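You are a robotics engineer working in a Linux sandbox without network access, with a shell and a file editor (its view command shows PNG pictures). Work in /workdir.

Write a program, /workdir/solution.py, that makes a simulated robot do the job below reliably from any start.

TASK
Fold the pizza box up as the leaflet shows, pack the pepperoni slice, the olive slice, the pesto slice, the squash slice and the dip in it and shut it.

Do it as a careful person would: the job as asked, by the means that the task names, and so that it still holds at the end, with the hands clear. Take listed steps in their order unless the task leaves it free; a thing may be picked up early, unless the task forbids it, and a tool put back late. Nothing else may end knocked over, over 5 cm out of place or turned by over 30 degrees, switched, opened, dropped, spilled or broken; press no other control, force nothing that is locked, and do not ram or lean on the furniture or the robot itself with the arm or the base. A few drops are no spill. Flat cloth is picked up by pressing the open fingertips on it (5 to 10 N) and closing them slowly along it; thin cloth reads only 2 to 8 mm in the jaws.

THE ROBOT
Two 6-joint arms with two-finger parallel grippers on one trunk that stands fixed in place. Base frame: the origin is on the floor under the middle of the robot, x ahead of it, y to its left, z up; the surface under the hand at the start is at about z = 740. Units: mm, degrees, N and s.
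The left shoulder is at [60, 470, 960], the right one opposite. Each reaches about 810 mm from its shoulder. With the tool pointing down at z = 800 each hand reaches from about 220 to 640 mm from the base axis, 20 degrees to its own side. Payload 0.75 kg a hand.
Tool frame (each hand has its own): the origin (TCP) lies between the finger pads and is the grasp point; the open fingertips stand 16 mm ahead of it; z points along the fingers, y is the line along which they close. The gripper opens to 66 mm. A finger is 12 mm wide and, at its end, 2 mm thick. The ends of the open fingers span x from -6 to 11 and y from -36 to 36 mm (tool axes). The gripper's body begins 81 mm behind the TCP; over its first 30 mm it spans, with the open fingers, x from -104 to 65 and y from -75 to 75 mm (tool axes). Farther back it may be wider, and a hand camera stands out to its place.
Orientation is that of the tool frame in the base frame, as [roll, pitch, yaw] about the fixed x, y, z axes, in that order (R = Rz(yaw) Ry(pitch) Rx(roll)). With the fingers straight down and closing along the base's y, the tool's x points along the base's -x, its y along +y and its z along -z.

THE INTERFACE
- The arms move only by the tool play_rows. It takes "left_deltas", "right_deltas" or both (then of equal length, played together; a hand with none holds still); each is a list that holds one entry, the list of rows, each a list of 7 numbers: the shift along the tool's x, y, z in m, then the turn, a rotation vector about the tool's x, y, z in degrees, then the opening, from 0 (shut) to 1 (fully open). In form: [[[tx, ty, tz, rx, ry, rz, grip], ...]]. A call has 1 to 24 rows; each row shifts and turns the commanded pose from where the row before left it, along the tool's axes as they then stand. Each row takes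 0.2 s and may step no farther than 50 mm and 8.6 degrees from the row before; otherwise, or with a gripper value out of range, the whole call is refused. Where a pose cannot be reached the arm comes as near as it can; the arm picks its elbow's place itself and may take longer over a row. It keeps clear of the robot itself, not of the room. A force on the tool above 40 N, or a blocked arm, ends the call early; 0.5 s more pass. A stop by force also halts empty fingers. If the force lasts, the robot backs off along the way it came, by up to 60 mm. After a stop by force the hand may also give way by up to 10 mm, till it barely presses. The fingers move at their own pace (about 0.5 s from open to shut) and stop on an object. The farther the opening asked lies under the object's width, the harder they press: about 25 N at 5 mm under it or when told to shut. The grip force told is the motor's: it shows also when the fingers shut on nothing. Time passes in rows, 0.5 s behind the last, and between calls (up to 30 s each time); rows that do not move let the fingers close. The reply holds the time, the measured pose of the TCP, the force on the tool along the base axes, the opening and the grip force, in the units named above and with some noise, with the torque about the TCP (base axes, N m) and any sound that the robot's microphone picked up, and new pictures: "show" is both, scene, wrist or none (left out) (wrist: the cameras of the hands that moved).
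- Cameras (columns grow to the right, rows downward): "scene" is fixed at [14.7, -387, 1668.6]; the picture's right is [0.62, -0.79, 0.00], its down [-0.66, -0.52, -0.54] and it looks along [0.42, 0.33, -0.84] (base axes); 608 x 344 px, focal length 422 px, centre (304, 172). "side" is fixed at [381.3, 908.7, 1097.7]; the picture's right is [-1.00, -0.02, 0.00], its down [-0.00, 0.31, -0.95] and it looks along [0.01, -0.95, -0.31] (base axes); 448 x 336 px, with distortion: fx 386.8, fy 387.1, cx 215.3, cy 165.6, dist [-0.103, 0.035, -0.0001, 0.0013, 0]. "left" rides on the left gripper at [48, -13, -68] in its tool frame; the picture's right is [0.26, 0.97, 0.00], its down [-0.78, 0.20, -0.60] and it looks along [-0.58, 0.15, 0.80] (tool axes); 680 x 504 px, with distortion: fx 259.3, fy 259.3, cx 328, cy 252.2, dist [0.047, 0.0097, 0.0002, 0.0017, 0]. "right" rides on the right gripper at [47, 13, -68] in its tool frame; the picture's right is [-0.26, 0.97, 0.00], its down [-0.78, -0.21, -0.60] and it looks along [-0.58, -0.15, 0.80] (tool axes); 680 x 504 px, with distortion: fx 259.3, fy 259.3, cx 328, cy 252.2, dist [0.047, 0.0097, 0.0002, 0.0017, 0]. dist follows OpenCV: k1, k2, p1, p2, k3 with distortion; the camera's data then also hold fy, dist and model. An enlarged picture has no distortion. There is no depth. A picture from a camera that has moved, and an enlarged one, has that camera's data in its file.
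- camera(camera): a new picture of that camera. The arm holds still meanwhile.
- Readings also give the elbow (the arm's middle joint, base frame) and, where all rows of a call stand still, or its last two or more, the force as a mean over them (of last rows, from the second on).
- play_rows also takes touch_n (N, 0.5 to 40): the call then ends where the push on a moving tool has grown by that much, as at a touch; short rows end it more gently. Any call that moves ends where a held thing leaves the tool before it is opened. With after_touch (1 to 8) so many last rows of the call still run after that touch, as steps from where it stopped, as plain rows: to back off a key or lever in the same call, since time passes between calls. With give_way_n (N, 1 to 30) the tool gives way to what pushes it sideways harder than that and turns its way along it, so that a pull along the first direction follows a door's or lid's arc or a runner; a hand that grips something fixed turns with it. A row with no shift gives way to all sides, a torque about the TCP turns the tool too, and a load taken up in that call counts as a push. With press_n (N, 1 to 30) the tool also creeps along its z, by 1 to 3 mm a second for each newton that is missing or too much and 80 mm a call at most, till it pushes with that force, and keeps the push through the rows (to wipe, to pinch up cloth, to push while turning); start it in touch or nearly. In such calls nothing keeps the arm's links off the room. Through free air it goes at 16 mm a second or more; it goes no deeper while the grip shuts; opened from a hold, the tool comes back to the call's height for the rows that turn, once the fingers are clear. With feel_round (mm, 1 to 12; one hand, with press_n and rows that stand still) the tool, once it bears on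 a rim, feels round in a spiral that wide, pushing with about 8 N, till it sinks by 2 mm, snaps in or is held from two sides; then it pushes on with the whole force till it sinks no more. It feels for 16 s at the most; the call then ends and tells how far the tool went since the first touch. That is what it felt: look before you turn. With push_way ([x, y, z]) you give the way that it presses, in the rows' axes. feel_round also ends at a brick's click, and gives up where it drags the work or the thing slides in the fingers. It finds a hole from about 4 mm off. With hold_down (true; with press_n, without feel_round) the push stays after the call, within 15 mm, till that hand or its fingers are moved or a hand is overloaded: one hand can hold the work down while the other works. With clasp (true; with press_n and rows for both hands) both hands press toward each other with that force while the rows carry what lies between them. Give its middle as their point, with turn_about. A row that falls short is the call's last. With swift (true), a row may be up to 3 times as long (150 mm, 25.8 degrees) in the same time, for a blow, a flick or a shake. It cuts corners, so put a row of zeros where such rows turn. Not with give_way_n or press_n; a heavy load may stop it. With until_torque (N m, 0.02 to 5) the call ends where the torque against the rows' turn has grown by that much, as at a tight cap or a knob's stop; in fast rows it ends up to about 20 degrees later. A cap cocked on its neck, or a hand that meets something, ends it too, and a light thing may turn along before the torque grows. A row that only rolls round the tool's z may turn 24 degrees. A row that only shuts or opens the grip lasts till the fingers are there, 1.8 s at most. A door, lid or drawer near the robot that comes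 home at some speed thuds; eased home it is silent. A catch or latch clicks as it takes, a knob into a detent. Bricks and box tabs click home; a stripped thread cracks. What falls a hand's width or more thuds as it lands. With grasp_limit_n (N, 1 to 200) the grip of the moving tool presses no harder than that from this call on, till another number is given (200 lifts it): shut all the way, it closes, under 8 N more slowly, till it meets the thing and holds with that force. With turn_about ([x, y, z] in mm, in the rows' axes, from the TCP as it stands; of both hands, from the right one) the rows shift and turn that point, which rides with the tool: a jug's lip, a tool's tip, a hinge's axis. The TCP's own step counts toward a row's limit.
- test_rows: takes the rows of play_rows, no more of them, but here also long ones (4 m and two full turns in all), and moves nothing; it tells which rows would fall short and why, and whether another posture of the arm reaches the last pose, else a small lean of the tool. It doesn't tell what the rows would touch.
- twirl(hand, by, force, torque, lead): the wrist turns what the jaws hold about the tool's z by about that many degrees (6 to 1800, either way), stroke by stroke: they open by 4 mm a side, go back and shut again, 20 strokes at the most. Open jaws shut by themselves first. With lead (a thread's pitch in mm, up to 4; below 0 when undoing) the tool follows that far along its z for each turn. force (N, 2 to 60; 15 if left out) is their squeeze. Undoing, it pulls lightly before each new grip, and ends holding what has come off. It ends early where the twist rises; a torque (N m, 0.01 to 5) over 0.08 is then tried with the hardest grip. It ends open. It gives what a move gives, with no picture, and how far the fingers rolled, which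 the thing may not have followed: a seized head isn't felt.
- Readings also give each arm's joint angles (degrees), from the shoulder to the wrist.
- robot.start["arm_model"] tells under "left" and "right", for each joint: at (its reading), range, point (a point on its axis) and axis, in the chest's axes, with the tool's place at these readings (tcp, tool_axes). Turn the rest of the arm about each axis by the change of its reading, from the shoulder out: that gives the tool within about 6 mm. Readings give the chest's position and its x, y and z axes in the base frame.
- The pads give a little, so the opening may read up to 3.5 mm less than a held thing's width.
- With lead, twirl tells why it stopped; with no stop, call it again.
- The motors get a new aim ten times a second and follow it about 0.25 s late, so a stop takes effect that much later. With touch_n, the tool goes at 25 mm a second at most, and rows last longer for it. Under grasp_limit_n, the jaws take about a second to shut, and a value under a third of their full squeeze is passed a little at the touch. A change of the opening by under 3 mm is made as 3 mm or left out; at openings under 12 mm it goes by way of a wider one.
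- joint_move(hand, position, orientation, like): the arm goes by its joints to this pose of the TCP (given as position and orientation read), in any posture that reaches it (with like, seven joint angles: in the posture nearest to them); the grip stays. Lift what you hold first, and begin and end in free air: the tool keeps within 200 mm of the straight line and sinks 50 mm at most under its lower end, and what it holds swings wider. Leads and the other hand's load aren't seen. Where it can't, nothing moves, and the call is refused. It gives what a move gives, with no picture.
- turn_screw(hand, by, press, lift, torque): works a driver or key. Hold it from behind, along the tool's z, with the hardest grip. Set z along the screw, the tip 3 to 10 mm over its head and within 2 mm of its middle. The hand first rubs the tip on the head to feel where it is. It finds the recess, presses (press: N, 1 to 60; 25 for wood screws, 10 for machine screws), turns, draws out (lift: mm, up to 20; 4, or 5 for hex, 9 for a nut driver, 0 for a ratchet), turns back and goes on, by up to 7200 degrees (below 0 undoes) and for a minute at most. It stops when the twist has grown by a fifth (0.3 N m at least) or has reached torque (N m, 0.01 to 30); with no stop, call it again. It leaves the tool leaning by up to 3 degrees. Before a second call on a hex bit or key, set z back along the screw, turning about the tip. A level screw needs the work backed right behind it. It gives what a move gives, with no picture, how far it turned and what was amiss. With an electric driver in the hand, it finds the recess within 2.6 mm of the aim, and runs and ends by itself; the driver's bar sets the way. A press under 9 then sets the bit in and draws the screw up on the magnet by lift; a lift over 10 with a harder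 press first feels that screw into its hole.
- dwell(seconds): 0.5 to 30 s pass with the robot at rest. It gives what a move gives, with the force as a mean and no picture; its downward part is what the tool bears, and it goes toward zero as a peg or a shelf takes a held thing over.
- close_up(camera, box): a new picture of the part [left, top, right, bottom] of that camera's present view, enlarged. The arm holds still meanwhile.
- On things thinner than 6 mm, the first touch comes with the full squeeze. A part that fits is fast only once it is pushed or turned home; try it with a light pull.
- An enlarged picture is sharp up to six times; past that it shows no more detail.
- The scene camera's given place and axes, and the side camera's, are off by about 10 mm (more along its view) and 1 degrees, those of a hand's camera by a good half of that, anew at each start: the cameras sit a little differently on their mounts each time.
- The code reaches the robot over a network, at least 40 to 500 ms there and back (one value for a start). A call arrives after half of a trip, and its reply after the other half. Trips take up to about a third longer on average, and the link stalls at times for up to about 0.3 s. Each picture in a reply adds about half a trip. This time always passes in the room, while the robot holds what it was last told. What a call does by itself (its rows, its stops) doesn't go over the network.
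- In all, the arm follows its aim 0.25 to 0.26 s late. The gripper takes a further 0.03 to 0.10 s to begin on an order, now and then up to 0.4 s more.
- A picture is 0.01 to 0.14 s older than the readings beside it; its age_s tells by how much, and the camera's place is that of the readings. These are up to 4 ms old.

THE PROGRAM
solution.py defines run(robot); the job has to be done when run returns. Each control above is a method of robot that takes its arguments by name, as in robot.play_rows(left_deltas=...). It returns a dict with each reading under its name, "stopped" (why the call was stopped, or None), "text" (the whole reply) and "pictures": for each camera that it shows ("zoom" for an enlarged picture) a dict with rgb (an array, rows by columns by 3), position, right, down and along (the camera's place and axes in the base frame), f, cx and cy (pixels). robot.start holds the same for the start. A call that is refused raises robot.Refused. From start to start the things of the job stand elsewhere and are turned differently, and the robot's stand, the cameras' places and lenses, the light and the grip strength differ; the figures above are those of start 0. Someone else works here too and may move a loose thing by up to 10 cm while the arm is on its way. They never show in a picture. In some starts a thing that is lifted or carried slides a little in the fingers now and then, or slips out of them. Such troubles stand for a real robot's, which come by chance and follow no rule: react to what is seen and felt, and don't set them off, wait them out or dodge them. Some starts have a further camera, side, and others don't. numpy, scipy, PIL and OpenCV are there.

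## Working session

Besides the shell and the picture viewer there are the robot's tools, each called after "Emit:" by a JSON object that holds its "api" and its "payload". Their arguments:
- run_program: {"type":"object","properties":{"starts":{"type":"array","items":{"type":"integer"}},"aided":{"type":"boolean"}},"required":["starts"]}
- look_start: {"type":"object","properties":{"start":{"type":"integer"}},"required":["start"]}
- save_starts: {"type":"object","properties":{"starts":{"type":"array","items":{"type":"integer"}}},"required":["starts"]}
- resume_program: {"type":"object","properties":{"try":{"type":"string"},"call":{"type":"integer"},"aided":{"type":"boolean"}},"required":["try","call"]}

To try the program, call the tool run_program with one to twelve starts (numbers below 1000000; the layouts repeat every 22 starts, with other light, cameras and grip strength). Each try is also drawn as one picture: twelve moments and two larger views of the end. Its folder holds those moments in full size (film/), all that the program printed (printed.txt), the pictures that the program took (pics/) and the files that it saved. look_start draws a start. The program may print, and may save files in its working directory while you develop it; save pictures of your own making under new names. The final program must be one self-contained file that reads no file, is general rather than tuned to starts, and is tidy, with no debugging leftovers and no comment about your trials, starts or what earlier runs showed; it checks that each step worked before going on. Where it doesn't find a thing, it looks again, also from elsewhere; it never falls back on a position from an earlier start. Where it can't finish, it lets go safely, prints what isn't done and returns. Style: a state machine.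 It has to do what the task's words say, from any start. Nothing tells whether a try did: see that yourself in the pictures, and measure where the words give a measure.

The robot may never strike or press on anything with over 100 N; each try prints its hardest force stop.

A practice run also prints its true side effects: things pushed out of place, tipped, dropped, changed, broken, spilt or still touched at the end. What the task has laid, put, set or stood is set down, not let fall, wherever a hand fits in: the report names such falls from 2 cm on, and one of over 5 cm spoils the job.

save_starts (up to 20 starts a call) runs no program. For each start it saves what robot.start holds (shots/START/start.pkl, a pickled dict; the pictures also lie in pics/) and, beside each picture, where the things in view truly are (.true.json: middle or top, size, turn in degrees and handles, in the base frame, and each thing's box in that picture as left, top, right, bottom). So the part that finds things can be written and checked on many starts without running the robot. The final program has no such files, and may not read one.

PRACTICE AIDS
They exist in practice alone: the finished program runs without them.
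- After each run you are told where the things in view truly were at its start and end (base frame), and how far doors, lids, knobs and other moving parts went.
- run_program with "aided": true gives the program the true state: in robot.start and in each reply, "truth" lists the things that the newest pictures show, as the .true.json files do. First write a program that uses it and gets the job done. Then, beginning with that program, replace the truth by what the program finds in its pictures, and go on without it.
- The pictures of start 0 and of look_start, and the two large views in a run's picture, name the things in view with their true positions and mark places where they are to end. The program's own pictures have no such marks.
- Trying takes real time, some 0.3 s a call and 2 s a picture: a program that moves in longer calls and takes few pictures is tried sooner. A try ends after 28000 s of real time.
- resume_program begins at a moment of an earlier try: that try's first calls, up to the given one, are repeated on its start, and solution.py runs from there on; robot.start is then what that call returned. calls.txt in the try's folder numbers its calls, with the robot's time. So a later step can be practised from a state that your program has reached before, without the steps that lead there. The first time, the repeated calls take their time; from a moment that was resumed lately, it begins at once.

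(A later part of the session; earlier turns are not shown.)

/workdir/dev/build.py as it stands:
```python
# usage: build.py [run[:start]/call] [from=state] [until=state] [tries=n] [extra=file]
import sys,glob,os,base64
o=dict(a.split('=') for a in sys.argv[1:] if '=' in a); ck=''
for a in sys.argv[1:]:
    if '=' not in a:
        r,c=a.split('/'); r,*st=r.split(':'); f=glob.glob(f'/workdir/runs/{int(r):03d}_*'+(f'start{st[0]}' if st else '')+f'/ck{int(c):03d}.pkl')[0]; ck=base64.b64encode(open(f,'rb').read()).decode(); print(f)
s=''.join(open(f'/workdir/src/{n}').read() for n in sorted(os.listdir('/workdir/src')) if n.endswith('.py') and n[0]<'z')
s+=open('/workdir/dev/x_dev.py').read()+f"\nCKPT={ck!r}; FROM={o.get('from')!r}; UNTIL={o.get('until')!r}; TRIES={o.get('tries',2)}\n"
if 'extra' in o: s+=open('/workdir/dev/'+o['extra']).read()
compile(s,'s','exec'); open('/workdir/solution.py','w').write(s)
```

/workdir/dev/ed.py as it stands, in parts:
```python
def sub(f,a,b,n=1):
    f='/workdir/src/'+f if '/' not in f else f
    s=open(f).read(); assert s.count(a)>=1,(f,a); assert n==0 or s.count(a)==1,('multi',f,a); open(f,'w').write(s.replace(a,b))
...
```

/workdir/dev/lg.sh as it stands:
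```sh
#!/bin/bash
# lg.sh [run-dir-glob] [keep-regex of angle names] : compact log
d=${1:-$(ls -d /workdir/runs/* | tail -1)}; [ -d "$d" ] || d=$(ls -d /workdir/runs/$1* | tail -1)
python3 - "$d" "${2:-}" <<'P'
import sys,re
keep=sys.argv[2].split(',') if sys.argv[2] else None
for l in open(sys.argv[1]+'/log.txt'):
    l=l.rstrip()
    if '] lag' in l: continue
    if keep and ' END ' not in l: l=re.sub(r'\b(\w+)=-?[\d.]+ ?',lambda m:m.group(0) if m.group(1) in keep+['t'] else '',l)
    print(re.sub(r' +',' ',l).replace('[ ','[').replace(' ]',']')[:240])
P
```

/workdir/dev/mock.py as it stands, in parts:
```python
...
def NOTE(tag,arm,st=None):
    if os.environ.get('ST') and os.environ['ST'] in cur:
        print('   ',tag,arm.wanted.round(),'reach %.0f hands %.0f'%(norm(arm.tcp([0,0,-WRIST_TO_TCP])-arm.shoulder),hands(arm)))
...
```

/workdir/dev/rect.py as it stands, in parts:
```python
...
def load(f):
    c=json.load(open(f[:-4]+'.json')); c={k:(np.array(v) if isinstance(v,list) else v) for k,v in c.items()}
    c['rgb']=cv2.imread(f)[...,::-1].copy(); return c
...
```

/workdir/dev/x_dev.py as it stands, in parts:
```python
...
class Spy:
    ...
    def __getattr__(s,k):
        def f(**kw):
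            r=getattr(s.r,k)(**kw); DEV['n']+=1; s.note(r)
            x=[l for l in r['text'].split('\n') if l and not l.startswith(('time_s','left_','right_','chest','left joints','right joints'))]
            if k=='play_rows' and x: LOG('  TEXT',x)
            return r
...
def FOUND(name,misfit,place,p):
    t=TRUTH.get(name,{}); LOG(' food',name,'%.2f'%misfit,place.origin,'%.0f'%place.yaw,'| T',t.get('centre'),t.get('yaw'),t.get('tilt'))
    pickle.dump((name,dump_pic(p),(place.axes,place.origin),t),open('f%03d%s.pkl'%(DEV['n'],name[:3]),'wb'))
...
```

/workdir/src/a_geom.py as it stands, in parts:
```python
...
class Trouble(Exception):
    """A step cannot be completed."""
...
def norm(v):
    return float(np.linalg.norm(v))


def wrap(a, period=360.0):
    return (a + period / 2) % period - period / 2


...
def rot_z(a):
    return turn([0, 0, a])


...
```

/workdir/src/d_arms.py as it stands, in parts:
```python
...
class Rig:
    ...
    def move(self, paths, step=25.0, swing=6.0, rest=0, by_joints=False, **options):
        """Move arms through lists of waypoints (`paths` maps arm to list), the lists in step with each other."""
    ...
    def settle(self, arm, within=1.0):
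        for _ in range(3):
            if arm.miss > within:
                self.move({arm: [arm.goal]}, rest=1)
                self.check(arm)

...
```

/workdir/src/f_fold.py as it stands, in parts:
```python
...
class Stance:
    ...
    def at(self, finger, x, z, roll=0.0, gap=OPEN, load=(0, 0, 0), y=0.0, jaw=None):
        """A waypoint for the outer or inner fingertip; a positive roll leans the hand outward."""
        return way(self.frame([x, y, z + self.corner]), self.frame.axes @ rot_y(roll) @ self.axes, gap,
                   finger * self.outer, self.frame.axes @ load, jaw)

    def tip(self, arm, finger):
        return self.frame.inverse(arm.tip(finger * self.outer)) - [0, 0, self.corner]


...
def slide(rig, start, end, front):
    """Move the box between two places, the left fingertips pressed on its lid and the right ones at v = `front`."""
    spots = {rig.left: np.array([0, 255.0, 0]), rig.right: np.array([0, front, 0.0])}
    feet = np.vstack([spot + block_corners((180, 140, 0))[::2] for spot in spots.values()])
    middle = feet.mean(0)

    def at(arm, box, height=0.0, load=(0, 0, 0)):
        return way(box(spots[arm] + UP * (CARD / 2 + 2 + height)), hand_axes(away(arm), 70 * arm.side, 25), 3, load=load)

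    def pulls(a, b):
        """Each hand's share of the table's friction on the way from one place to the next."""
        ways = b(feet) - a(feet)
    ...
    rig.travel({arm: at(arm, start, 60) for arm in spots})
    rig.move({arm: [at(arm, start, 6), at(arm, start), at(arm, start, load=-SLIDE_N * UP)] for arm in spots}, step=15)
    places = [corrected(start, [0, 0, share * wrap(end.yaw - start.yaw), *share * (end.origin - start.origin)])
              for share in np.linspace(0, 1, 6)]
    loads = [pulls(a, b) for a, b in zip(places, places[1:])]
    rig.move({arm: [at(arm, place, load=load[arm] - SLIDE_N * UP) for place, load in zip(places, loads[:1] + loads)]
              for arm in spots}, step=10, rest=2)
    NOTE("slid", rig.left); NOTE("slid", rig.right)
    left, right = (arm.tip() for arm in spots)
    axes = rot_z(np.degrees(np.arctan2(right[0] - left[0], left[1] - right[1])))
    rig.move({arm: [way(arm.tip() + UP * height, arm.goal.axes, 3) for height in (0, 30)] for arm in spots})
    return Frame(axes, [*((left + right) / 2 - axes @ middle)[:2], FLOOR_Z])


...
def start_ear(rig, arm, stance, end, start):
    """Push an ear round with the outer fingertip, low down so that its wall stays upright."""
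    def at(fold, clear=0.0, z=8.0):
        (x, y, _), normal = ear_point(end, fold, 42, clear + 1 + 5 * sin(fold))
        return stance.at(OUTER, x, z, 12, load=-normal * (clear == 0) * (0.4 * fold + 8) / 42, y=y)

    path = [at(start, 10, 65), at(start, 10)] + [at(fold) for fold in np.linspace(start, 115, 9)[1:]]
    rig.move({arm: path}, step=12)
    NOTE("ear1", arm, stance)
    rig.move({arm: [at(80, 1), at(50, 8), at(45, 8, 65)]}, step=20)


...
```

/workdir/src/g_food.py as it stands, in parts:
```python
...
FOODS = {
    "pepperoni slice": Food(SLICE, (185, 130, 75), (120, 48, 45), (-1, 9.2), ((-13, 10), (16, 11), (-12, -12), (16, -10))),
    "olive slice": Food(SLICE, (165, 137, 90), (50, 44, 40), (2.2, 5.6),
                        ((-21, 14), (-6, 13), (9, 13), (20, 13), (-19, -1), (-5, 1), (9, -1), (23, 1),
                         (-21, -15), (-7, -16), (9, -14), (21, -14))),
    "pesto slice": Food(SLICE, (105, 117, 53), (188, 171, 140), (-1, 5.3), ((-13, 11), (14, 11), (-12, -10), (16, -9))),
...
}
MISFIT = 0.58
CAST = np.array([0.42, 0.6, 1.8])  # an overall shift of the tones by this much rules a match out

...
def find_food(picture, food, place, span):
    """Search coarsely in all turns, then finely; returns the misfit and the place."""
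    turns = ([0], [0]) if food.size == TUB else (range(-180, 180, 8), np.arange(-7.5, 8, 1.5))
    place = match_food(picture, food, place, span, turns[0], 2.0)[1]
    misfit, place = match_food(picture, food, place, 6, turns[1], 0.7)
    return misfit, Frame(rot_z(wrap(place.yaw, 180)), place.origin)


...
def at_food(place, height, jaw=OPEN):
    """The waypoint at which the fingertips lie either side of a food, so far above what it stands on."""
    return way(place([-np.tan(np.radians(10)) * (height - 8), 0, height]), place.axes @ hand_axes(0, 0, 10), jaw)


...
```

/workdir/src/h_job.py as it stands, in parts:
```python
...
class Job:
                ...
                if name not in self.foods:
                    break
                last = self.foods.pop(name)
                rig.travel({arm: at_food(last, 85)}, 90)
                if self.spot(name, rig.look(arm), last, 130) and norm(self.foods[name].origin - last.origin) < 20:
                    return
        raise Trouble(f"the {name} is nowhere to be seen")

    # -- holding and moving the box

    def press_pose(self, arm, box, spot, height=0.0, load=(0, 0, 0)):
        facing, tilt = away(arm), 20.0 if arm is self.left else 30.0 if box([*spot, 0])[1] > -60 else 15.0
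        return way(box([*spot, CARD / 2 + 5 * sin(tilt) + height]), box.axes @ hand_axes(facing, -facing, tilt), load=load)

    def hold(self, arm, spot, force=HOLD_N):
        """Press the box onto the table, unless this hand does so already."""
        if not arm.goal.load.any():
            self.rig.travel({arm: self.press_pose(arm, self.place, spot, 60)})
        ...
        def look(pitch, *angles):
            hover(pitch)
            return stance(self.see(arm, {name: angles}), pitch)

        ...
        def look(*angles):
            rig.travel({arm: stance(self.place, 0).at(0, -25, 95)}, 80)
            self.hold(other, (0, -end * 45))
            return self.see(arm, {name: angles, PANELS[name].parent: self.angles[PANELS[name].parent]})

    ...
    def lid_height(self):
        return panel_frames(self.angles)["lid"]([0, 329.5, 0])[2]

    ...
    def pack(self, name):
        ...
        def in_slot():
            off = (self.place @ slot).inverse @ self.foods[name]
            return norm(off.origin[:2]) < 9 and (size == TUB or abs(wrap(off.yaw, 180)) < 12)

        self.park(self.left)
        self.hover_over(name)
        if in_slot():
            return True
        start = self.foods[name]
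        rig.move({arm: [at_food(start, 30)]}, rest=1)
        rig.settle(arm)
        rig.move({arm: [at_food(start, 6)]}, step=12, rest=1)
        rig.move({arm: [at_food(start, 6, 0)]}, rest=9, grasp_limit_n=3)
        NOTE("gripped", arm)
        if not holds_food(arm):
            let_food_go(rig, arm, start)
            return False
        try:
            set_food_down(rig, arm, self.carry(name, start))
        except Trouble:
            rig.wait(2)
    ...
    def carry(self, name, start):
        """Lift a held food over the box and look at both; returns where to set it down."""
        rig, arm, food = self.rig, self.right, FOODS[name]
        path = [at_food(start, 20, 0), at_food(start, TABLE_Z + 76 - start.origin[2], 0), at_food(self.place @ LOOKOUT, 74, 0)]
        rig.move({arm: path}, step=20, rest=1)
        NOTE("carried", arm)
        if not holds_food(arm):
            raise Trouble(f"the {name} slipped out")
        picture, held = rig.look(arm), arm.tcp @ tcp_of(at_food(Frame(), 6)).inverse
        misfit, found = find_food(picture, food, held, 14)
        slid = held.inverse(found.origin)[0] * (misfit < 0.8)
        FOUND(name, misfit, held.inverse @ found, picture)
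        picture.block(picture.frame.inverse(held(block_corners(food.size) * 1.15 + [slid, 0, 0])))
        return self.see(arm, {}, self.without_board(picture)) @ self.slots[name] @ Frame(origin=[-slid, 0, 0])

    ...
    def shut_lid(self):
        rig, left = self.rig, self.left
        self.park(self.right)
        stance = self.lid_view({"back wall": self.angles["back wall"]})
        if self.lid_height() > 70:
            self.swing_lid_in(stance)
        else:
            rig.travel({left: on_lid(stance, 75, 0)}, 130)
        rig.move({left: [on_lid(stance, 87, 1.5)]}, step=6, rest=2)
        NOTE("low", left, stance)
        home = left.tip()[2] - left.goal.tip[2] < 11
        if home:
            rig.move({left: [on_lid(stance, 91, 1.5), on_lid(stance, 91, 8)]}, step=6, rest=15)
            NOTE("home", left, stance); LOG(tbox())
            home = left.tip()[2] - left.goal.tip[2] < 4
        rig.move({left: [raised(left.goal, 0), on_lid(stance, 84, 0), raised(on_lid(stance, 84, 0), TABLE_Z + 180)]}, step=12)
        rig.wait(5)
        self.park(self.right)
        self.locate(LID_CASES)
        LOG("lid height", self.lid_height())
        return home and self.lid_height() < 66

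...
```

```bash
cd /workdir; python3 - <<'E'
import pickle,cv2,numpy as np
ims=[]
for n in ('f381oli','f383oli','f399oli','f401oli'):
    name,p,pl,t=pickle.load(open(f'runs/059_start19/{n}.pkl','rb')); ims.append(p['rgb'][...,::-1]); print(n,t.get('centre'),p['frame'][1])
cv2.imwrite('/tmp/a.png',cv2.resize(np.vstack([np.hstack(ims[:2]),np.hstack(ims[2:])]),None,fx=.8,fy=.8,interpolation=cv2.INTER_AREA))
E
ls runs/059_start19/pics | tail -40 | grep png | tr '\n' ' '
```

```text
f381oli [288.0, -362.0, 759.0] [ 247.84299729 -313.71376924 1007.35111322]
f383oli [288.0, -362.0, 759.0] [ 209.73684698 -350.83277636  900.64601977]
f399oli [318.0, -312.0, 756.0] [ 209.02693684 -352.08477074  901.70115479]
f401oli [318.0, -312.0, 756.0] [ 233.66258146 -304.87948064  900.03965618]
470_right.png 472_right.png 480_right.png 488_right.png 490_right.png 492_right.png 500_right.png 508_right.png 510_right.png 512_right.png 519_right.png 526_left.png 529_right.png 531_right.png 537_left.png 540_right.png 542_right.png 548_left.png 551_right.png 554_right.png 
```

View /tmp/a.png

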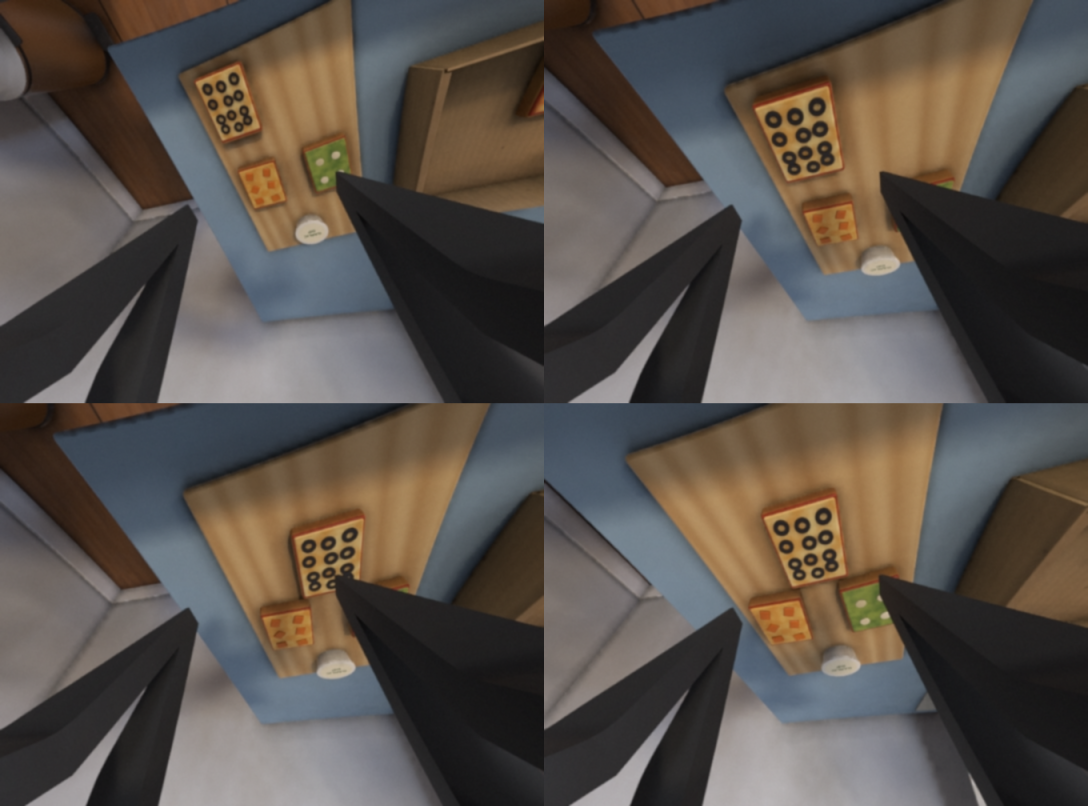

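```bash
cd /workdir; dev/lg.sh runs/059_start4 ffe,nfe,ns,fs | sed -n '/STATE fold the far front ear/,/STATE raise the front/p' | grep -v 'stops so far: 1, the hardest at 46 N.\]$' | head -30; grep -n "stopped in row" runs/059_start4/log.txt | cut -c1-400; grep -n "def hand_axes" -A12 src/a_geom.py; cat dev/mock.py | head -60; cat src/e_cal.py | head -24
```

```text
[173] STATE fold the far front ear t=415
[179] see r 89 90 [397.4 65.4] 0.8 ns=76 nfe=-1 fs=76 ffe=-1 | T ([396.0, 66.0], 0.0, 0) ns=77.4 fs=76.2 ffe=-1.3
[180] ear1 o [-37.6 13.7 10.8] i [-102. 13.8 24.] miss [2.9 1. 2.5] gap 65.8 0.0 F [-12. -12. 3.] | ns=77.4 fs=78 ffe=120.6
[183] see r 84 85 [397.4 65.3] 0.8 ns=76 nfe=-1 fs=75 ffe=61 | T ([396.0, 67.0], 0.0, 0) ns=77.4 fs=74.3 ffe=60.2
[185] ear2 o [15.2 26.2 21.7] i [-14.8 26.6 21.6] miss [7.2 -4.9 -0.3] gap 30.0 0.4 F [-16. -13. 2.] | ns=77.4 fs=70.3 ffe=154.7
[186] ear o [4.2 33.4 20.9] i [-10.6 33.5 21.] miss [3.1 -4.6 -1.] gap 14.8 0.6 F [-2. -3. 3.] | ns=77.4 fs=76.3 ffe=167.5
[189] see r 93 97 [397.3 64.6] 0.8 ns=75 nfe=-1 fs=76 ffe=91 | T ([396.0, 67.0], 0.0, 0) ns=77.4 fs=75.5 ffe=88.8
[189] END fold the far front ear True ([396.0, 67.0], 0.0, 0)
[189] STATE fold the near front ear t=448
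[191] see r 71 71 [396.3 66.] 0.8 ns=78 nfe=-1 fs=76 ffe=89 | T ([396.0, 67.0], 0.0, 0) ns=77.4 nfe=-1 fs=75.5 
[192] TEXT ['stops so far: 1, the hardest at 46 N', 'stopped in row 9 (right hand): the force on the tool passed its limit at 46 N (the readings are from after the stop); the commanded pose is now the measured one']
[192] TROUBLE [('fold_ear', 1376), ('start_ear', 879), ('move', 585)] Trouble('a move was cut short: stopped in row 9 (right hand): the force on the tool passed its limit at 46 N (
[192] END fold the near front ear False ([396.0, 67.0], 0.0, 0)
[192] STATE fold the near front ear t=454
[199] see l 380 382 [401. 69.8] 1.6 ns=80 nfe=2 fs=74 ffe=89 | T ([400.0, 67.0], 1.0, 0) 
[203] see r 67 67 [400.8 66.5] 1.8 ns=81 nfe=1 fs=74 ffe=88 | T ([400.0, 67.0], 1.0, 0) ns=80.6 nfe=1.4 fs=75.5 
[204] ear1 o [-38.7 -14.5 7.9] i [-103.1 -14.8 21.5] miss [1.8 -1.9 -0.1] gap 65.8 0.0 F [-7. -11. 4.] | ns=78.7 nfe=137 ffe=88.7
[207] see r 65 66 [400.8 67.] 1.7 ns=73 nfe=68 fs=74 ffe=88 | T ([400.0, 67.0], 1.0, 0) ns=72.5 nfe=68.8 fs=75.5 
[209] ear2 o [17. -35.7 20.6] i [-12.4 -36. 20.5] miss [9.3 -4.6 -1.4] gap 29.4 0.0 F [-6. -11. 3.] | ns=71.2 nfe=164.4 fs=75.5 
[210] ear o [3.2 -38.5 21.4] i [-11.1 -38.5 21.3] miss [2.3 -0.5 -0.6] gap 14.3 0.0 F [-6. -11. 3.] | ns=77.4 nfe=169.4 fs=75.5 
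[213] see r 67 68 [400.8 66.6] 1.7 ns=76 nfe=92 fs=74 ffe=89 | T ([400.0, 67.0], 1.0, 0) ns=76.2 nfe=92.1 fs=75.5 
[213] END fold the near front ear True ([400.0, 67.0], 1.0, 0)
[213] STATE raise the front wall t=507
81:[192]   TEXT ['stops so far: 1, the hardest at 46 N', 'stopped in row 9 (right hand): the force on the tool passed its limit at 46 N (the readings are from after the stop); the commanded pose is now the measured one']
82:[192]   TROUBLE [('fold_ear', 1376), ('start_ear', 879), ('move', 585)] Trouble('a move was cut short: stopped in row 9 (right hand): the force on the tool passed its limit at 46 N (
133:def hand_axes(facing, toward=0.0, tilt=0.0):
134-    """Fingers down and the camera looking to azimuth `facing`, then tilted to point to azimuth `toward`."""
135-    return turn(np.array([sin(toward), -cos(toward), 0]) * tilt) @ rot_z(facing) @ np.diag([-1.0, 1.0, -1.0])
136-
137-
exec(open('off.py').read())
def NOTE(tag,arm,st=None):
    if os.environ.get('ST') and os.environ['ST'] in cur:
        print('   ',tag,arm.wanted.round(),'reach %.0f hands %.0f'%(norm(arm.tcp([0,0,-WRIST_TO_TCP])-arm.shoulder),hands(arm)))
def LOG(*a): pass
SEEN=FOUND=tbox=LOG
s=start_of(8)
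class R:
    start=s
    class Refused(Exception): pass
    dwell=staticmethod(lambda **k:None)
BODY=np.array([[x,y,z] for x,Y in((-104,25),(-60,25),(-25,75),(0,75),(25,75),(65,75),(65,0)) for y in(-Y,0,Y) for z in(-81,-111)],float)
BOXP=np.array([[x,y,z] for x in np.linspace(-104,65,8) for y in np.linspace(-75,75,7) for z in(-81,-111,-150)],float)
stat={}
def rec(k,v,mx=True):
    d=stat.setdefault(cur,{}); d[k]=(max if mx else min)(d.get(k,v),v)
def hands(a):
    o=job.left if a is job.right else job.right
    q=o.tcp.inverse(a.tcp(BOXP)); return np.linalg.norm(np.maximum(0,np.maximum([-104,-75,-150]-q,q-[65,75,-81])),axis=1).min()
aim0=Arm.aim
def aim(self,t):
    p=aim0(self,t); self.hist=getattr(self,'hist',[])+[(self.wanted,t)]; self.joints=self.wanted; self.gap=max(t.jaw,56 if t.load[2]<-15 and t.jaw<60 else 0,47*('pack' in cur)); self.squeeze=10
    rec('miss',norm(self.tip()-t.tip)); rec('reach'+self.name[0],norm(self.tcp([0,0,-WRIST_TO_TCP])-self.shoulder)); rec('q6',abs(self.wanted[5])); rec('q5',abs(self.wanted[4]),False)
    b=self.tcp(BODY); rec('xmin',b[:,0].min(),False); rec('xmax',b[:,0].max()); rec('zmin',b[:,2].min()-740,False)
    return p
Arm.aim=aim
def play(self,poses,rest,options):
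    n=len(next(iter(poses.values())))-1; d=stat.setdefault(cur,{}); d['rows']=d.get('rows',0)+n+rest
    for k in range(n):
        for a in poses: a.joints=a.hist[k-n][0]
        rec('hands',hands(job.left),False)
    for a,p in poses.items(): a.command=p[-1][0]; a.hist=[]
    return {'text':'click'}
Rig.play=play; Arm.learn=lambda s:None; Rig.take=lambda s,r:r
def see(self,arm,guesses,picture=None,moved=0):
    guesses={k:np.atleast_1d(v) for k,v in guesses.items()}
    self.angles.update({k:v[0]+5*(0<v[0]<7)+10*(v[0]>60)*(k not in DOUBLE_WALL) for k,v in guesses.items()}); self.angles.setdefault('lid',0); return self.place
Job.see=see; Job.without_board=lambda s,p:p; Rig.look=lambda s,a:None
def park_all():
    for a in(job.left,job.right): w=station(a,*PARKED); a.wanted=a.solve(w); a.aim(w)
def show(ok): print('%-24s'%cur,ok,' '.join('%s=%.0f'%kv for kv in stat.get(cur,{}).items()))
job=Job(R); cur='init'; park_all()
if sys.argv[1]=='slides':
    for n in range(22):
        T={t['name']:t for t in [v for v in json.load(open(glob.glob(f'/workdir/shots/{n}/pics/*scene.true.json')[0])).values() if isinstance(v,list)][0]}['pizza box']
        park_all(); job.place=Frame(rot_z(T['yaw']),[*T['centre'][:2],FLOOR_Z]); cur='%d %s %.0f'%(n,T['centre'][:2],T['yaw']); job.bring_to((422,70)); show('')
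    sys.exit()
dx,dy,dyaw=(list(map(float,sys.argv[1:]))+[0])[:3]
slide0=slide
def slide(rig,a,b,f): slide0(rig,a,b,f); return corrected(b,[0,0,dyaw,dx,dy,0])
job.place=Frame(origin=[440,20,FLOOR_Z])
for cur,st in list(STATES.items())[2:]:
    if st.step in(Job.find_board,Job.pack,Job.make_room): continue
    show(st.step(job,*st.arguments))
# ------------------------------------------------------------- calibration

# Left-hand views of the blank: x, y, height, facing, tilted toward, tilt.  The right hand's are mirrored.
SURVEY = ((290, 40, 290, 0, 0, 0), (330, 130, 110, -45, 150, 15), (420, 230, 130, -100, -30, 15),
          (320, 250, 140, -70, 60, 25), (480, 130, 100, -125, -50, 20), (400, 30, 120, 60, -80, 25))
PARKED = (330, 330, 200, -20, 0, 0)


def station(arm, x, y, height, facing, toward, tilt):
    mirror = -arm.side
    return way([x, mirror * y, TABLE_Z + height], hand_axes(mirror * facing, mirror * toward, tilt))


class Survey:
    """Views of the flat blank, which give the joints' offsets, the cameras' mounts and the blank's place."""

    def __init__(self, arms, place):
        self.arms, self.views, self.rough, self.place = arms, [], place, place
        self.mounts = {arm: (np.zeros(6), np.diag(1 / np.square([0.5] * 3 + [5.0] * 3))) for arm in arms}
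        self.x = np.zeros(3 + 12 * len(arms))

    def add(self, arm, joints, picture):
        self.views.append([arm, joints, picture, None])
        self.mounts[arm] = fit_mount([p for a, _, p, _ in self.views if a is arm], arm.given_mount)
```

```bash
cd /workdir/dev && cat > e1.py <<'E'
from ed import *
sub('f_fold.py','''    spots = {rig.left: np.array([0, 255.0, 0]), rig.right: np.array([0, front, 0.0])}
''','''    back = max(((0, 255, 0), (70, 255, 0), (70, 170, 0)), key=lambda spot: min(start(spot)[0], 320))
    spots = {rig.left: np.array(back, float), rig.right: np.array([0, front, 0.0])}
''')
sub('f_fold.py','''    left, right = (arm.tip() for arm in spots)
    axes = rot_z(np.degrees(np.arctan2(right[0] - left[0], left[1] - right[1])))
''','''    left, right = (arm.tip() for arm in spots)
    was, now = (np.degrees(np.arctan2(y, x)) for x, y, _ in (spots[rig.left] - spots[rig.right], left - right))
    axes = rot_z(now - was)
''')
sub('f_fold.py','path = [at(start, 10, 65), at(start, 10)] + [at(fold) for fold in np.linspace(start, 115, 9)[1:]]','path = [at(start, 28, 65), at(start, 10)] + [at(fold) for fold in np.linspace(start, 115, 9)[1:]]')
sub('h_job.py','return home and self.lid_height() < 66','return home and self.lid_height() < 80')
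sub('h_job.py','if self.lid_height() > 70:','if self.lid_height() > 80:')
sub('h_job.py','''        start = self.foods[name]
        rig.move({arm: [at_food(start, 30)]}, rest=1)
        rig.settle(arm)
        rig.move({arm: [at_food(start, 6)]}, step=12, rest=1)
''','''        start = self.get_close_to(name)
        rig.move({arm: [at_food(start, 20), at_food(start, 6)]}, step=12, rest=1)
''')
sub('h_job.py','''    # -- holding and moving the box
''','''    def get_close_to(self, name):
        """Lower the open fingers to just above a food and make sure that it still lies between them."""
        rig, arm, last = self.rig, self.right, self.foods[name]
        rig.move({arm: [at_food(last, 30)]}, rest=1)
        rig.settle(arm)
        picture = rig.look(arm)
        misfit, place = find_food(picture, FOODS[name], last, 20)
        FOUND(name, misfit, place, picture); NOTE("close", arm)
        if misfit > HALF_HIDDEN or norm(place.origin - last.origin) > 6 or abs(wrap(place.yaw - last.yaw, 180)) > 8:
            raise Trouble(f"the {name} has been moved")
        return place

    # -- holding and moving the box
''')
sub('h_job.py','* (misfit < 0.8)','* (misfit < HALF_HIDDEN)')
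sub('g_food.py','MISFIT = 0.58\n','MISFIT, HALF_HIDDEN = 0.58, 0.8  # the greatest misfit of a food in full view, and of one between the fingers\n')
E
python3 e1.py && python3 mock.py slides | cut -c1-170 && python3 build.py 59:19/379 tries=3 until="pesto slice"
```

```text
0 [361.0, 43.0] -17       miss=0 reachl=462 q6=123 q5=11 xmin=213 xmax=507 zmin=46 rows=81 hands=288 reachr=441
1 [390.0, -12.0] -21      miss=0 reachl=528 q6=115 q5=13 xmin=223 xmax=544 zmin=46 rows=82 hands=237 reachr=441
2 [412.0, 39.0] -30       miss=0 reachl=533 q6=123 q5=12 xmin=227 xmax=600 zmin=46 rows=80 hands=279 reachr=441
3 [412.0, 37.0] 38        miss=0 reachl=458 q6=174 q5=17 xmin=246 xmax=578 zmin=46 rows=91 hands=264 reachr=518
4 [380.0, 55.0] 21        miss=0 reachl=458 q6=149 q5=22 xmin=246 xmax=554 zmin=46 rows=88 hands=311 reachr=453
5 [408.0, 18.0] -8        miss=0 reachl=495 q6=115 q5=18 xmin=246 xmax=518 zmin=46 rows=77 hands=283 reachr=441
6 [366.0, 38.0] 2         miss=0 reachl=458 q6=124 q5=17 xmin=246 xmax=507 zmin=46 rows=79 hands=305 reachr=441
7 [400.0, -3.0] 33        miss=0 reachl=458 q6=174 q5=16 xmin=246 xmax=554 zmin=46 rows=90 hands=237 reachr=472
8 [355.0, 49.0] 3         miss=0 reachl=458 q6=125 q5=16 xmin=246 xmax=507 zmin=46 rows=79 hands=317 reachr=441
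9 [372.0, -7.0] 20        miss=0 reachl=458 q6=157 q5=18 xmin=246 xmax=554 zmin=46 rows=94 hands=258 reachr=441
10 [381.0, 26.0] 26       miss=0 reachl=458 q6=162 q5=19 xmin=238 xmax=554 zmin=46 rows=95 hands=277 reachr=451
11 [389.0, 58.0] -22      miss=0 reachl=485 q6=125 q5=13 xmin=226 xmax=547 zmin=46 rows=76 hands=301 reachr=441
12 [348.0, 50.0] 12       miss=0 reachl=458 q6=139 q5=18 xmin=242 xmax=554 zmin=46 rows=86 hands=321 reachr=441
13 [410.0, 12.0] 11       miss=0 reachl=469 q6=137 q5=19 xmin=246 xmax=507 zmin=46 rows=81 hands=273 reachr=441
14 [472.0, 38.0] 8        miss=0 reachl=502 q6=126 q5=24 xmin=246 xmax=557 zmin=46 rows=78 hands=293 reachr=482
15 [402.0, 45.0] -10      miss=0 reachl=477 q6=115 q5=17 xmin=246 xmax=518 zmin=46 rows=76 hands=306 reachr=441
16 [438.0, 30.0] -8       miss=0 reachl=510 q6=115 q5=21 xmin=246 xmax=547 zmin=46 rows=76 hands=298 reachr=441
17 [467.0, 40.0] 5        miss=0 reachl=502 q6=123 q5=24 xmin=246 xmax=543 zmin=46 rows=78 hands=300 reachr=471
18 [392.0, 27.0] 15       miss=0 reachl=458 q6=142 q5=17 xmin=232 xmax=507 zmin=46 rows=87 hands=288 reachr=441
19 [358.0, -4.0] -23      miss=0 reachl=504 q6=116 q5=9 xmin=194 xmax=520 zmin=46 rows=82 hands=235 reachr=441
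20 [430.0, 21.0] 14       miss=0 reachl=473 q6=139 q5=20 xmin=246 xmax=532 zmin=46 rows=81 hands=274 reachr=455
21 [456.0, 9.0] 5         miss=0 reachl=513 q6=127 q5=24 xmin=246 xmax=532 zmin=46 rows=78 hands=270 reachr=446
/workdir/runs/059_start19/ck379.pkl
```

Emit:
{"api": "resume_program", "payload": {"try": "059_start19", "call": 379, "aided": true}}

```text
start 19: the program ran to its end; ended at 916 s after 54 calls; force stops 0; side effects: none; picture: runs/060_start19/film.png
truly, at the start (base frame, mm): pizza box middle [358.0, -4.0, 741.0], turned -23.0 degrees; pepperoni slice middle [280.0, -272.0, 759.0], turned -87.0 degrees; pizza box inside top [358.0, -3.0, 743.0], turned -23.0 degrees; olive slice middle [288.0, -362.0, 759.0], turned -86.0 degrees; pesto slice middle [388.0, -263.0, 759.0], turned -82.0 degrees; squash slice middle [395.0, -353.0, 759.0], turned -86.0 degrees; dip middle [493.0, -299.0, 760.0], turned -85.0 degrees; serving board middle [388.0, -308.0, 745.0], turned -85.0 degrees; pizza box left side middle [250.0, 40.0, 741.0], turned to 0.0 degrees (shut 90.0, open 0.0); pizza box left front ear middle [203.0, -72.0, 741.0], turned to -0.0 degrees (shut 90.0, open 0.0); pizza box front wall middle [311.0, -116.0, 741.0], turned to -0.0 degrees (shut 90.0, open 0.0); pizza box right front ear middle [419.0, -162.0, 741.0], turned to -0.0 degrees (shut 90.0, open 0.0); pizza box inner wall middle [290.0, -168.0, 741.0], turned to 0.0 degrees (shut 90.0, open 0.0); pizza box wall top middle [301.0, -142.0, 741.0], turned to 0.0 degrees (shut 90.0, open 0.0); pizza box left back ear middle [296.0, 151.0, 741.0], turned to 0.0 degrees (shut 90.0, open 0.0); pizza box back wall middle [404.0, 108.0, 741.0], turned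 to 0.0 degrees (shut 90.0, open 0.0)
truly, at the end (base frame, mm): pizza box middle [395.0, -76.0, 741.0], turned 1.0 degrees; pepperoni slice middle [353.0, -35.0, 751.0], turned -89.0 degrees; pizza box inside top [395.0, -74.0, 742.0], turned 1.0 degrees; olive slice middle [355.0, -109.0, 751.0], turned -90.0 degrees; pesto slice middle [432.0, -34.0, 751.0], turned -90.0 degrees; squash slice middle [395.0, -353.0, 759.0], turned -86.0 degrees; dip middle [493.0, -299.0, 760.0], turned -85.0 degrees; pizza box right back ear middle [458.0, 19.0, 767.0], turned to 86.5 degrees (shut 90.0, open 0.0); pizza box right side middle [487.0, -75.0, 767.0], turned to 89.4 degrees (shut 90.0, open 0.0); pizza box back wall middle [394.0, 42.0, 753.0], turned to 27.5 degrees (shut 90.0, open 0.0); pizza box left back ear middle [331.0, 18.0, 766.0], turned to 87.2 degrees (shut 90.0, open 0.0); pizza box left side middle [304.0, -77.0, 767.0], turned to 90.1 degrees (shut 90.0, open 0.0); pizza box wall top middle [396.0, -169.0, 792.0], turned to 91.3 degrees (shut 90.0, open 0.0); pizza box lid flap middle [393.0, 224.0, 867.0], turned to 72.9 degrees (shut 90.0, open 0.0); pizza box inner wall middle [396.0, -166.0, 767.0], turned to 87.8 degrees (shut 90.0, open 0.0); pizza box front wall middle [396.0, -172.0, 767.0], turned to 89.5 degrees (shut 90.0, open 0.0)
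truly, parts that move: pizza box left side turns from 90 (shut) to 0 (open) degrees: 0 at the start, 0 to 137 on the way, 90.1 at the end; pizza box left front ear turns from 90 (shut) to 0 (open) degrees: -0 at the start, -2.7 to 169 on the way, 89.6 at the end; pizza box front wall turns from 90 (shut) to 0 (open) degrees: -0 at the start, -0.1 to 91.5 on the way, 89.5 at the end; pizza box right front ear turns from 90 (shut) to 0 (open) degrees: -0 at the start, -1.6 to 168.8 on the way, 89.6 at the end; pizza box inner wall turns from 90 (shut) to 0 (open) degrees: 0 at the start, 0 to 110.6 on the way, 87.8 at the end; pizza box wall top turns from 90 (shut) to 0 (open) degrees: 0 at the start, -0.1 to 92.3 on the way, 91.3 at the end; pizza box left back ear turns from 90 (shut) to 0 (open) degrees: 0 at the start, -2.7 to 168.2 on the way, 87.2 at the end; pizza box back wall turns from 90 (shut) to 0 (open) degrees: 0 at the start, -0.7 to 27.5 on the way, 27.5 at the end
pack the olive slice: the olive slice has been moved
calls 433 ns=90.1 nbe=87.2 bw=27.5 lf=72.9 nfe=89.6 wt=91.3 fbe=86.5 iw=87.8 fw=89.5 ffe=89.6 ng=89.9 lid=-1 fg=90.6 fs=89.4
```

```bash
cd /workdir; dev/lg.sh runs/060_start19 x | head -40
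```

```text
[379] STATE pack the olive slice t=827
[381] food olive slice 0.26 [288.3 -361.5 750.] 4 | T [288.0, -362.0, 759.0] -86.0 0
[383] food olive slice 0.22 [286.3 -361.5 750.] 4 | T [288.0, -362.0, 759.0] -86.0 0
[387] food olive slice 0.97 [298.2 -357.5 750.] -5 | T [310.0, -311.0, 759.0] -85.0 0
[387] close [282.5 -362.1 779.3] miss [0.1 -0.3 -0.7] gap 65.6 0.0 F [4. 4. -6.] | 
[387] TROUBLE [('pack', 1513)] Trouble('the olive slice has been moved')
[387] END pack the olive slice False ([395.0, -76.0], 1.0, 0)
[387] STATE pack the olive slice t=838
[394] see l 318 323 [396.9 -75.1] 0.6 | T ([395.0, -76.0], 1.0, 0) 
[396] food olive slice 0.37 [308.5 -311.3 750.] 5 | T [310.0, -311.0, 759.0] -85.0 0
[398] food olive slice 0.20 [308.4 -310.6 750.] 6 | T [310.0, -311.0, 759.0] -85.0 0
[403] food olive slice 0.23 [308.4 -310.6 750.] 4 | T [310.0, -311.0, 759.0] -85.0 0
[403] close [305.4 -310.9 780.3] miss [0.8 0. 0.3] gap 65.6 0.1 F [-5. -2. 1.] | 
[405] gripped [310.8 -309.4 756.4] miss [2. 1.2 0.4] gap 50.6 2.4 F [-3. -2. 3.] | 
[406] carried [340.6 -107.7 812.4] miss [0. -2. -4.] gap 50.6 2.9 F [-7. -9. 1.] | 
[407] food olive slice 0.37 [-2. 0.1 0.] 0 | T [340.0, -108.0, 815.0] -90.0 1
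[407] see r 59 90 [397.3 -76.3] 0.8 | T ([395.0, -76.0], 1.0, 0) 
[412] set [355.1 -109. 748.7] miss [-0.1 1.6 1.3] gap 50.6 2.8 F [-7. -9. 5.] | 
[415] food olive slice 0.36 [354.2 -108.4 742.4] 1 | T [355.0, -109.0, 751.0] -90.0 0
[415] END pack the olive slice True ([395.0, -76.0], 1.0, 0)
[415] STATE pack the pesto slice t=884
[417] food pesto slice 0.40 [386.2 -263.8 750.] 7 | T [388.0, -263.0, 759.0] -82.0 0
[419] food pesto slice 0.07 [386.8 -263. 750.] 8 | T [388.0, -263.0, 759.0] -82.0 0
[421] food pesto slice 0.11 [386.1 -263.1 750.] 8 | T [388.0, -263.0, 759.0] -82.0 0
[421] close [383.3 -263.4 779.4] miss [0.3 0.1 -0.6] gap 65.9 0.0 F [-6. -2. 5.] | 
[423] gripped [389.5 -261. 756.] miss [3. 2. -0.] gap 45.4 2.6 F [-4. -2. 2.] | 
[424] carried [340.7 -106.4 812.5] miss [-0.4 0.7 -3.9] gap 45.4 3.4 F [-7. -10. 1.] | 
[425] food pesto slice 0.45 [-2.7 -0.6 0.] 1 | T [339.0, -106.0, 816.0] -89.0 0
[425] see r 60 87 [397.1 -76.7] 0.8 | T ([395.0, -76.0], 1.0, 0) 
[430] set [434.1 -33.5 749.] miss [-0.7 2.1 1.5] gap 45.4 2.2 F [-8. -9. 4.] | 
[433] food pesto slice 0.10 [431.4 -33.5 742.4] 1 | T [432.0, -34.0, 751.0] -90.0 0
[433] END pack the pesto slice True ([395.0, -76.0], 1.0, 0)
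```

```bash
cd /workdir/dev && sed -i "s/if l and not l.startswith(('time_s',/if l and not l.startswith(('stops so far','time_s',/" x_dev.py && python3 build.py tries=4
```

```text
(no output)
```

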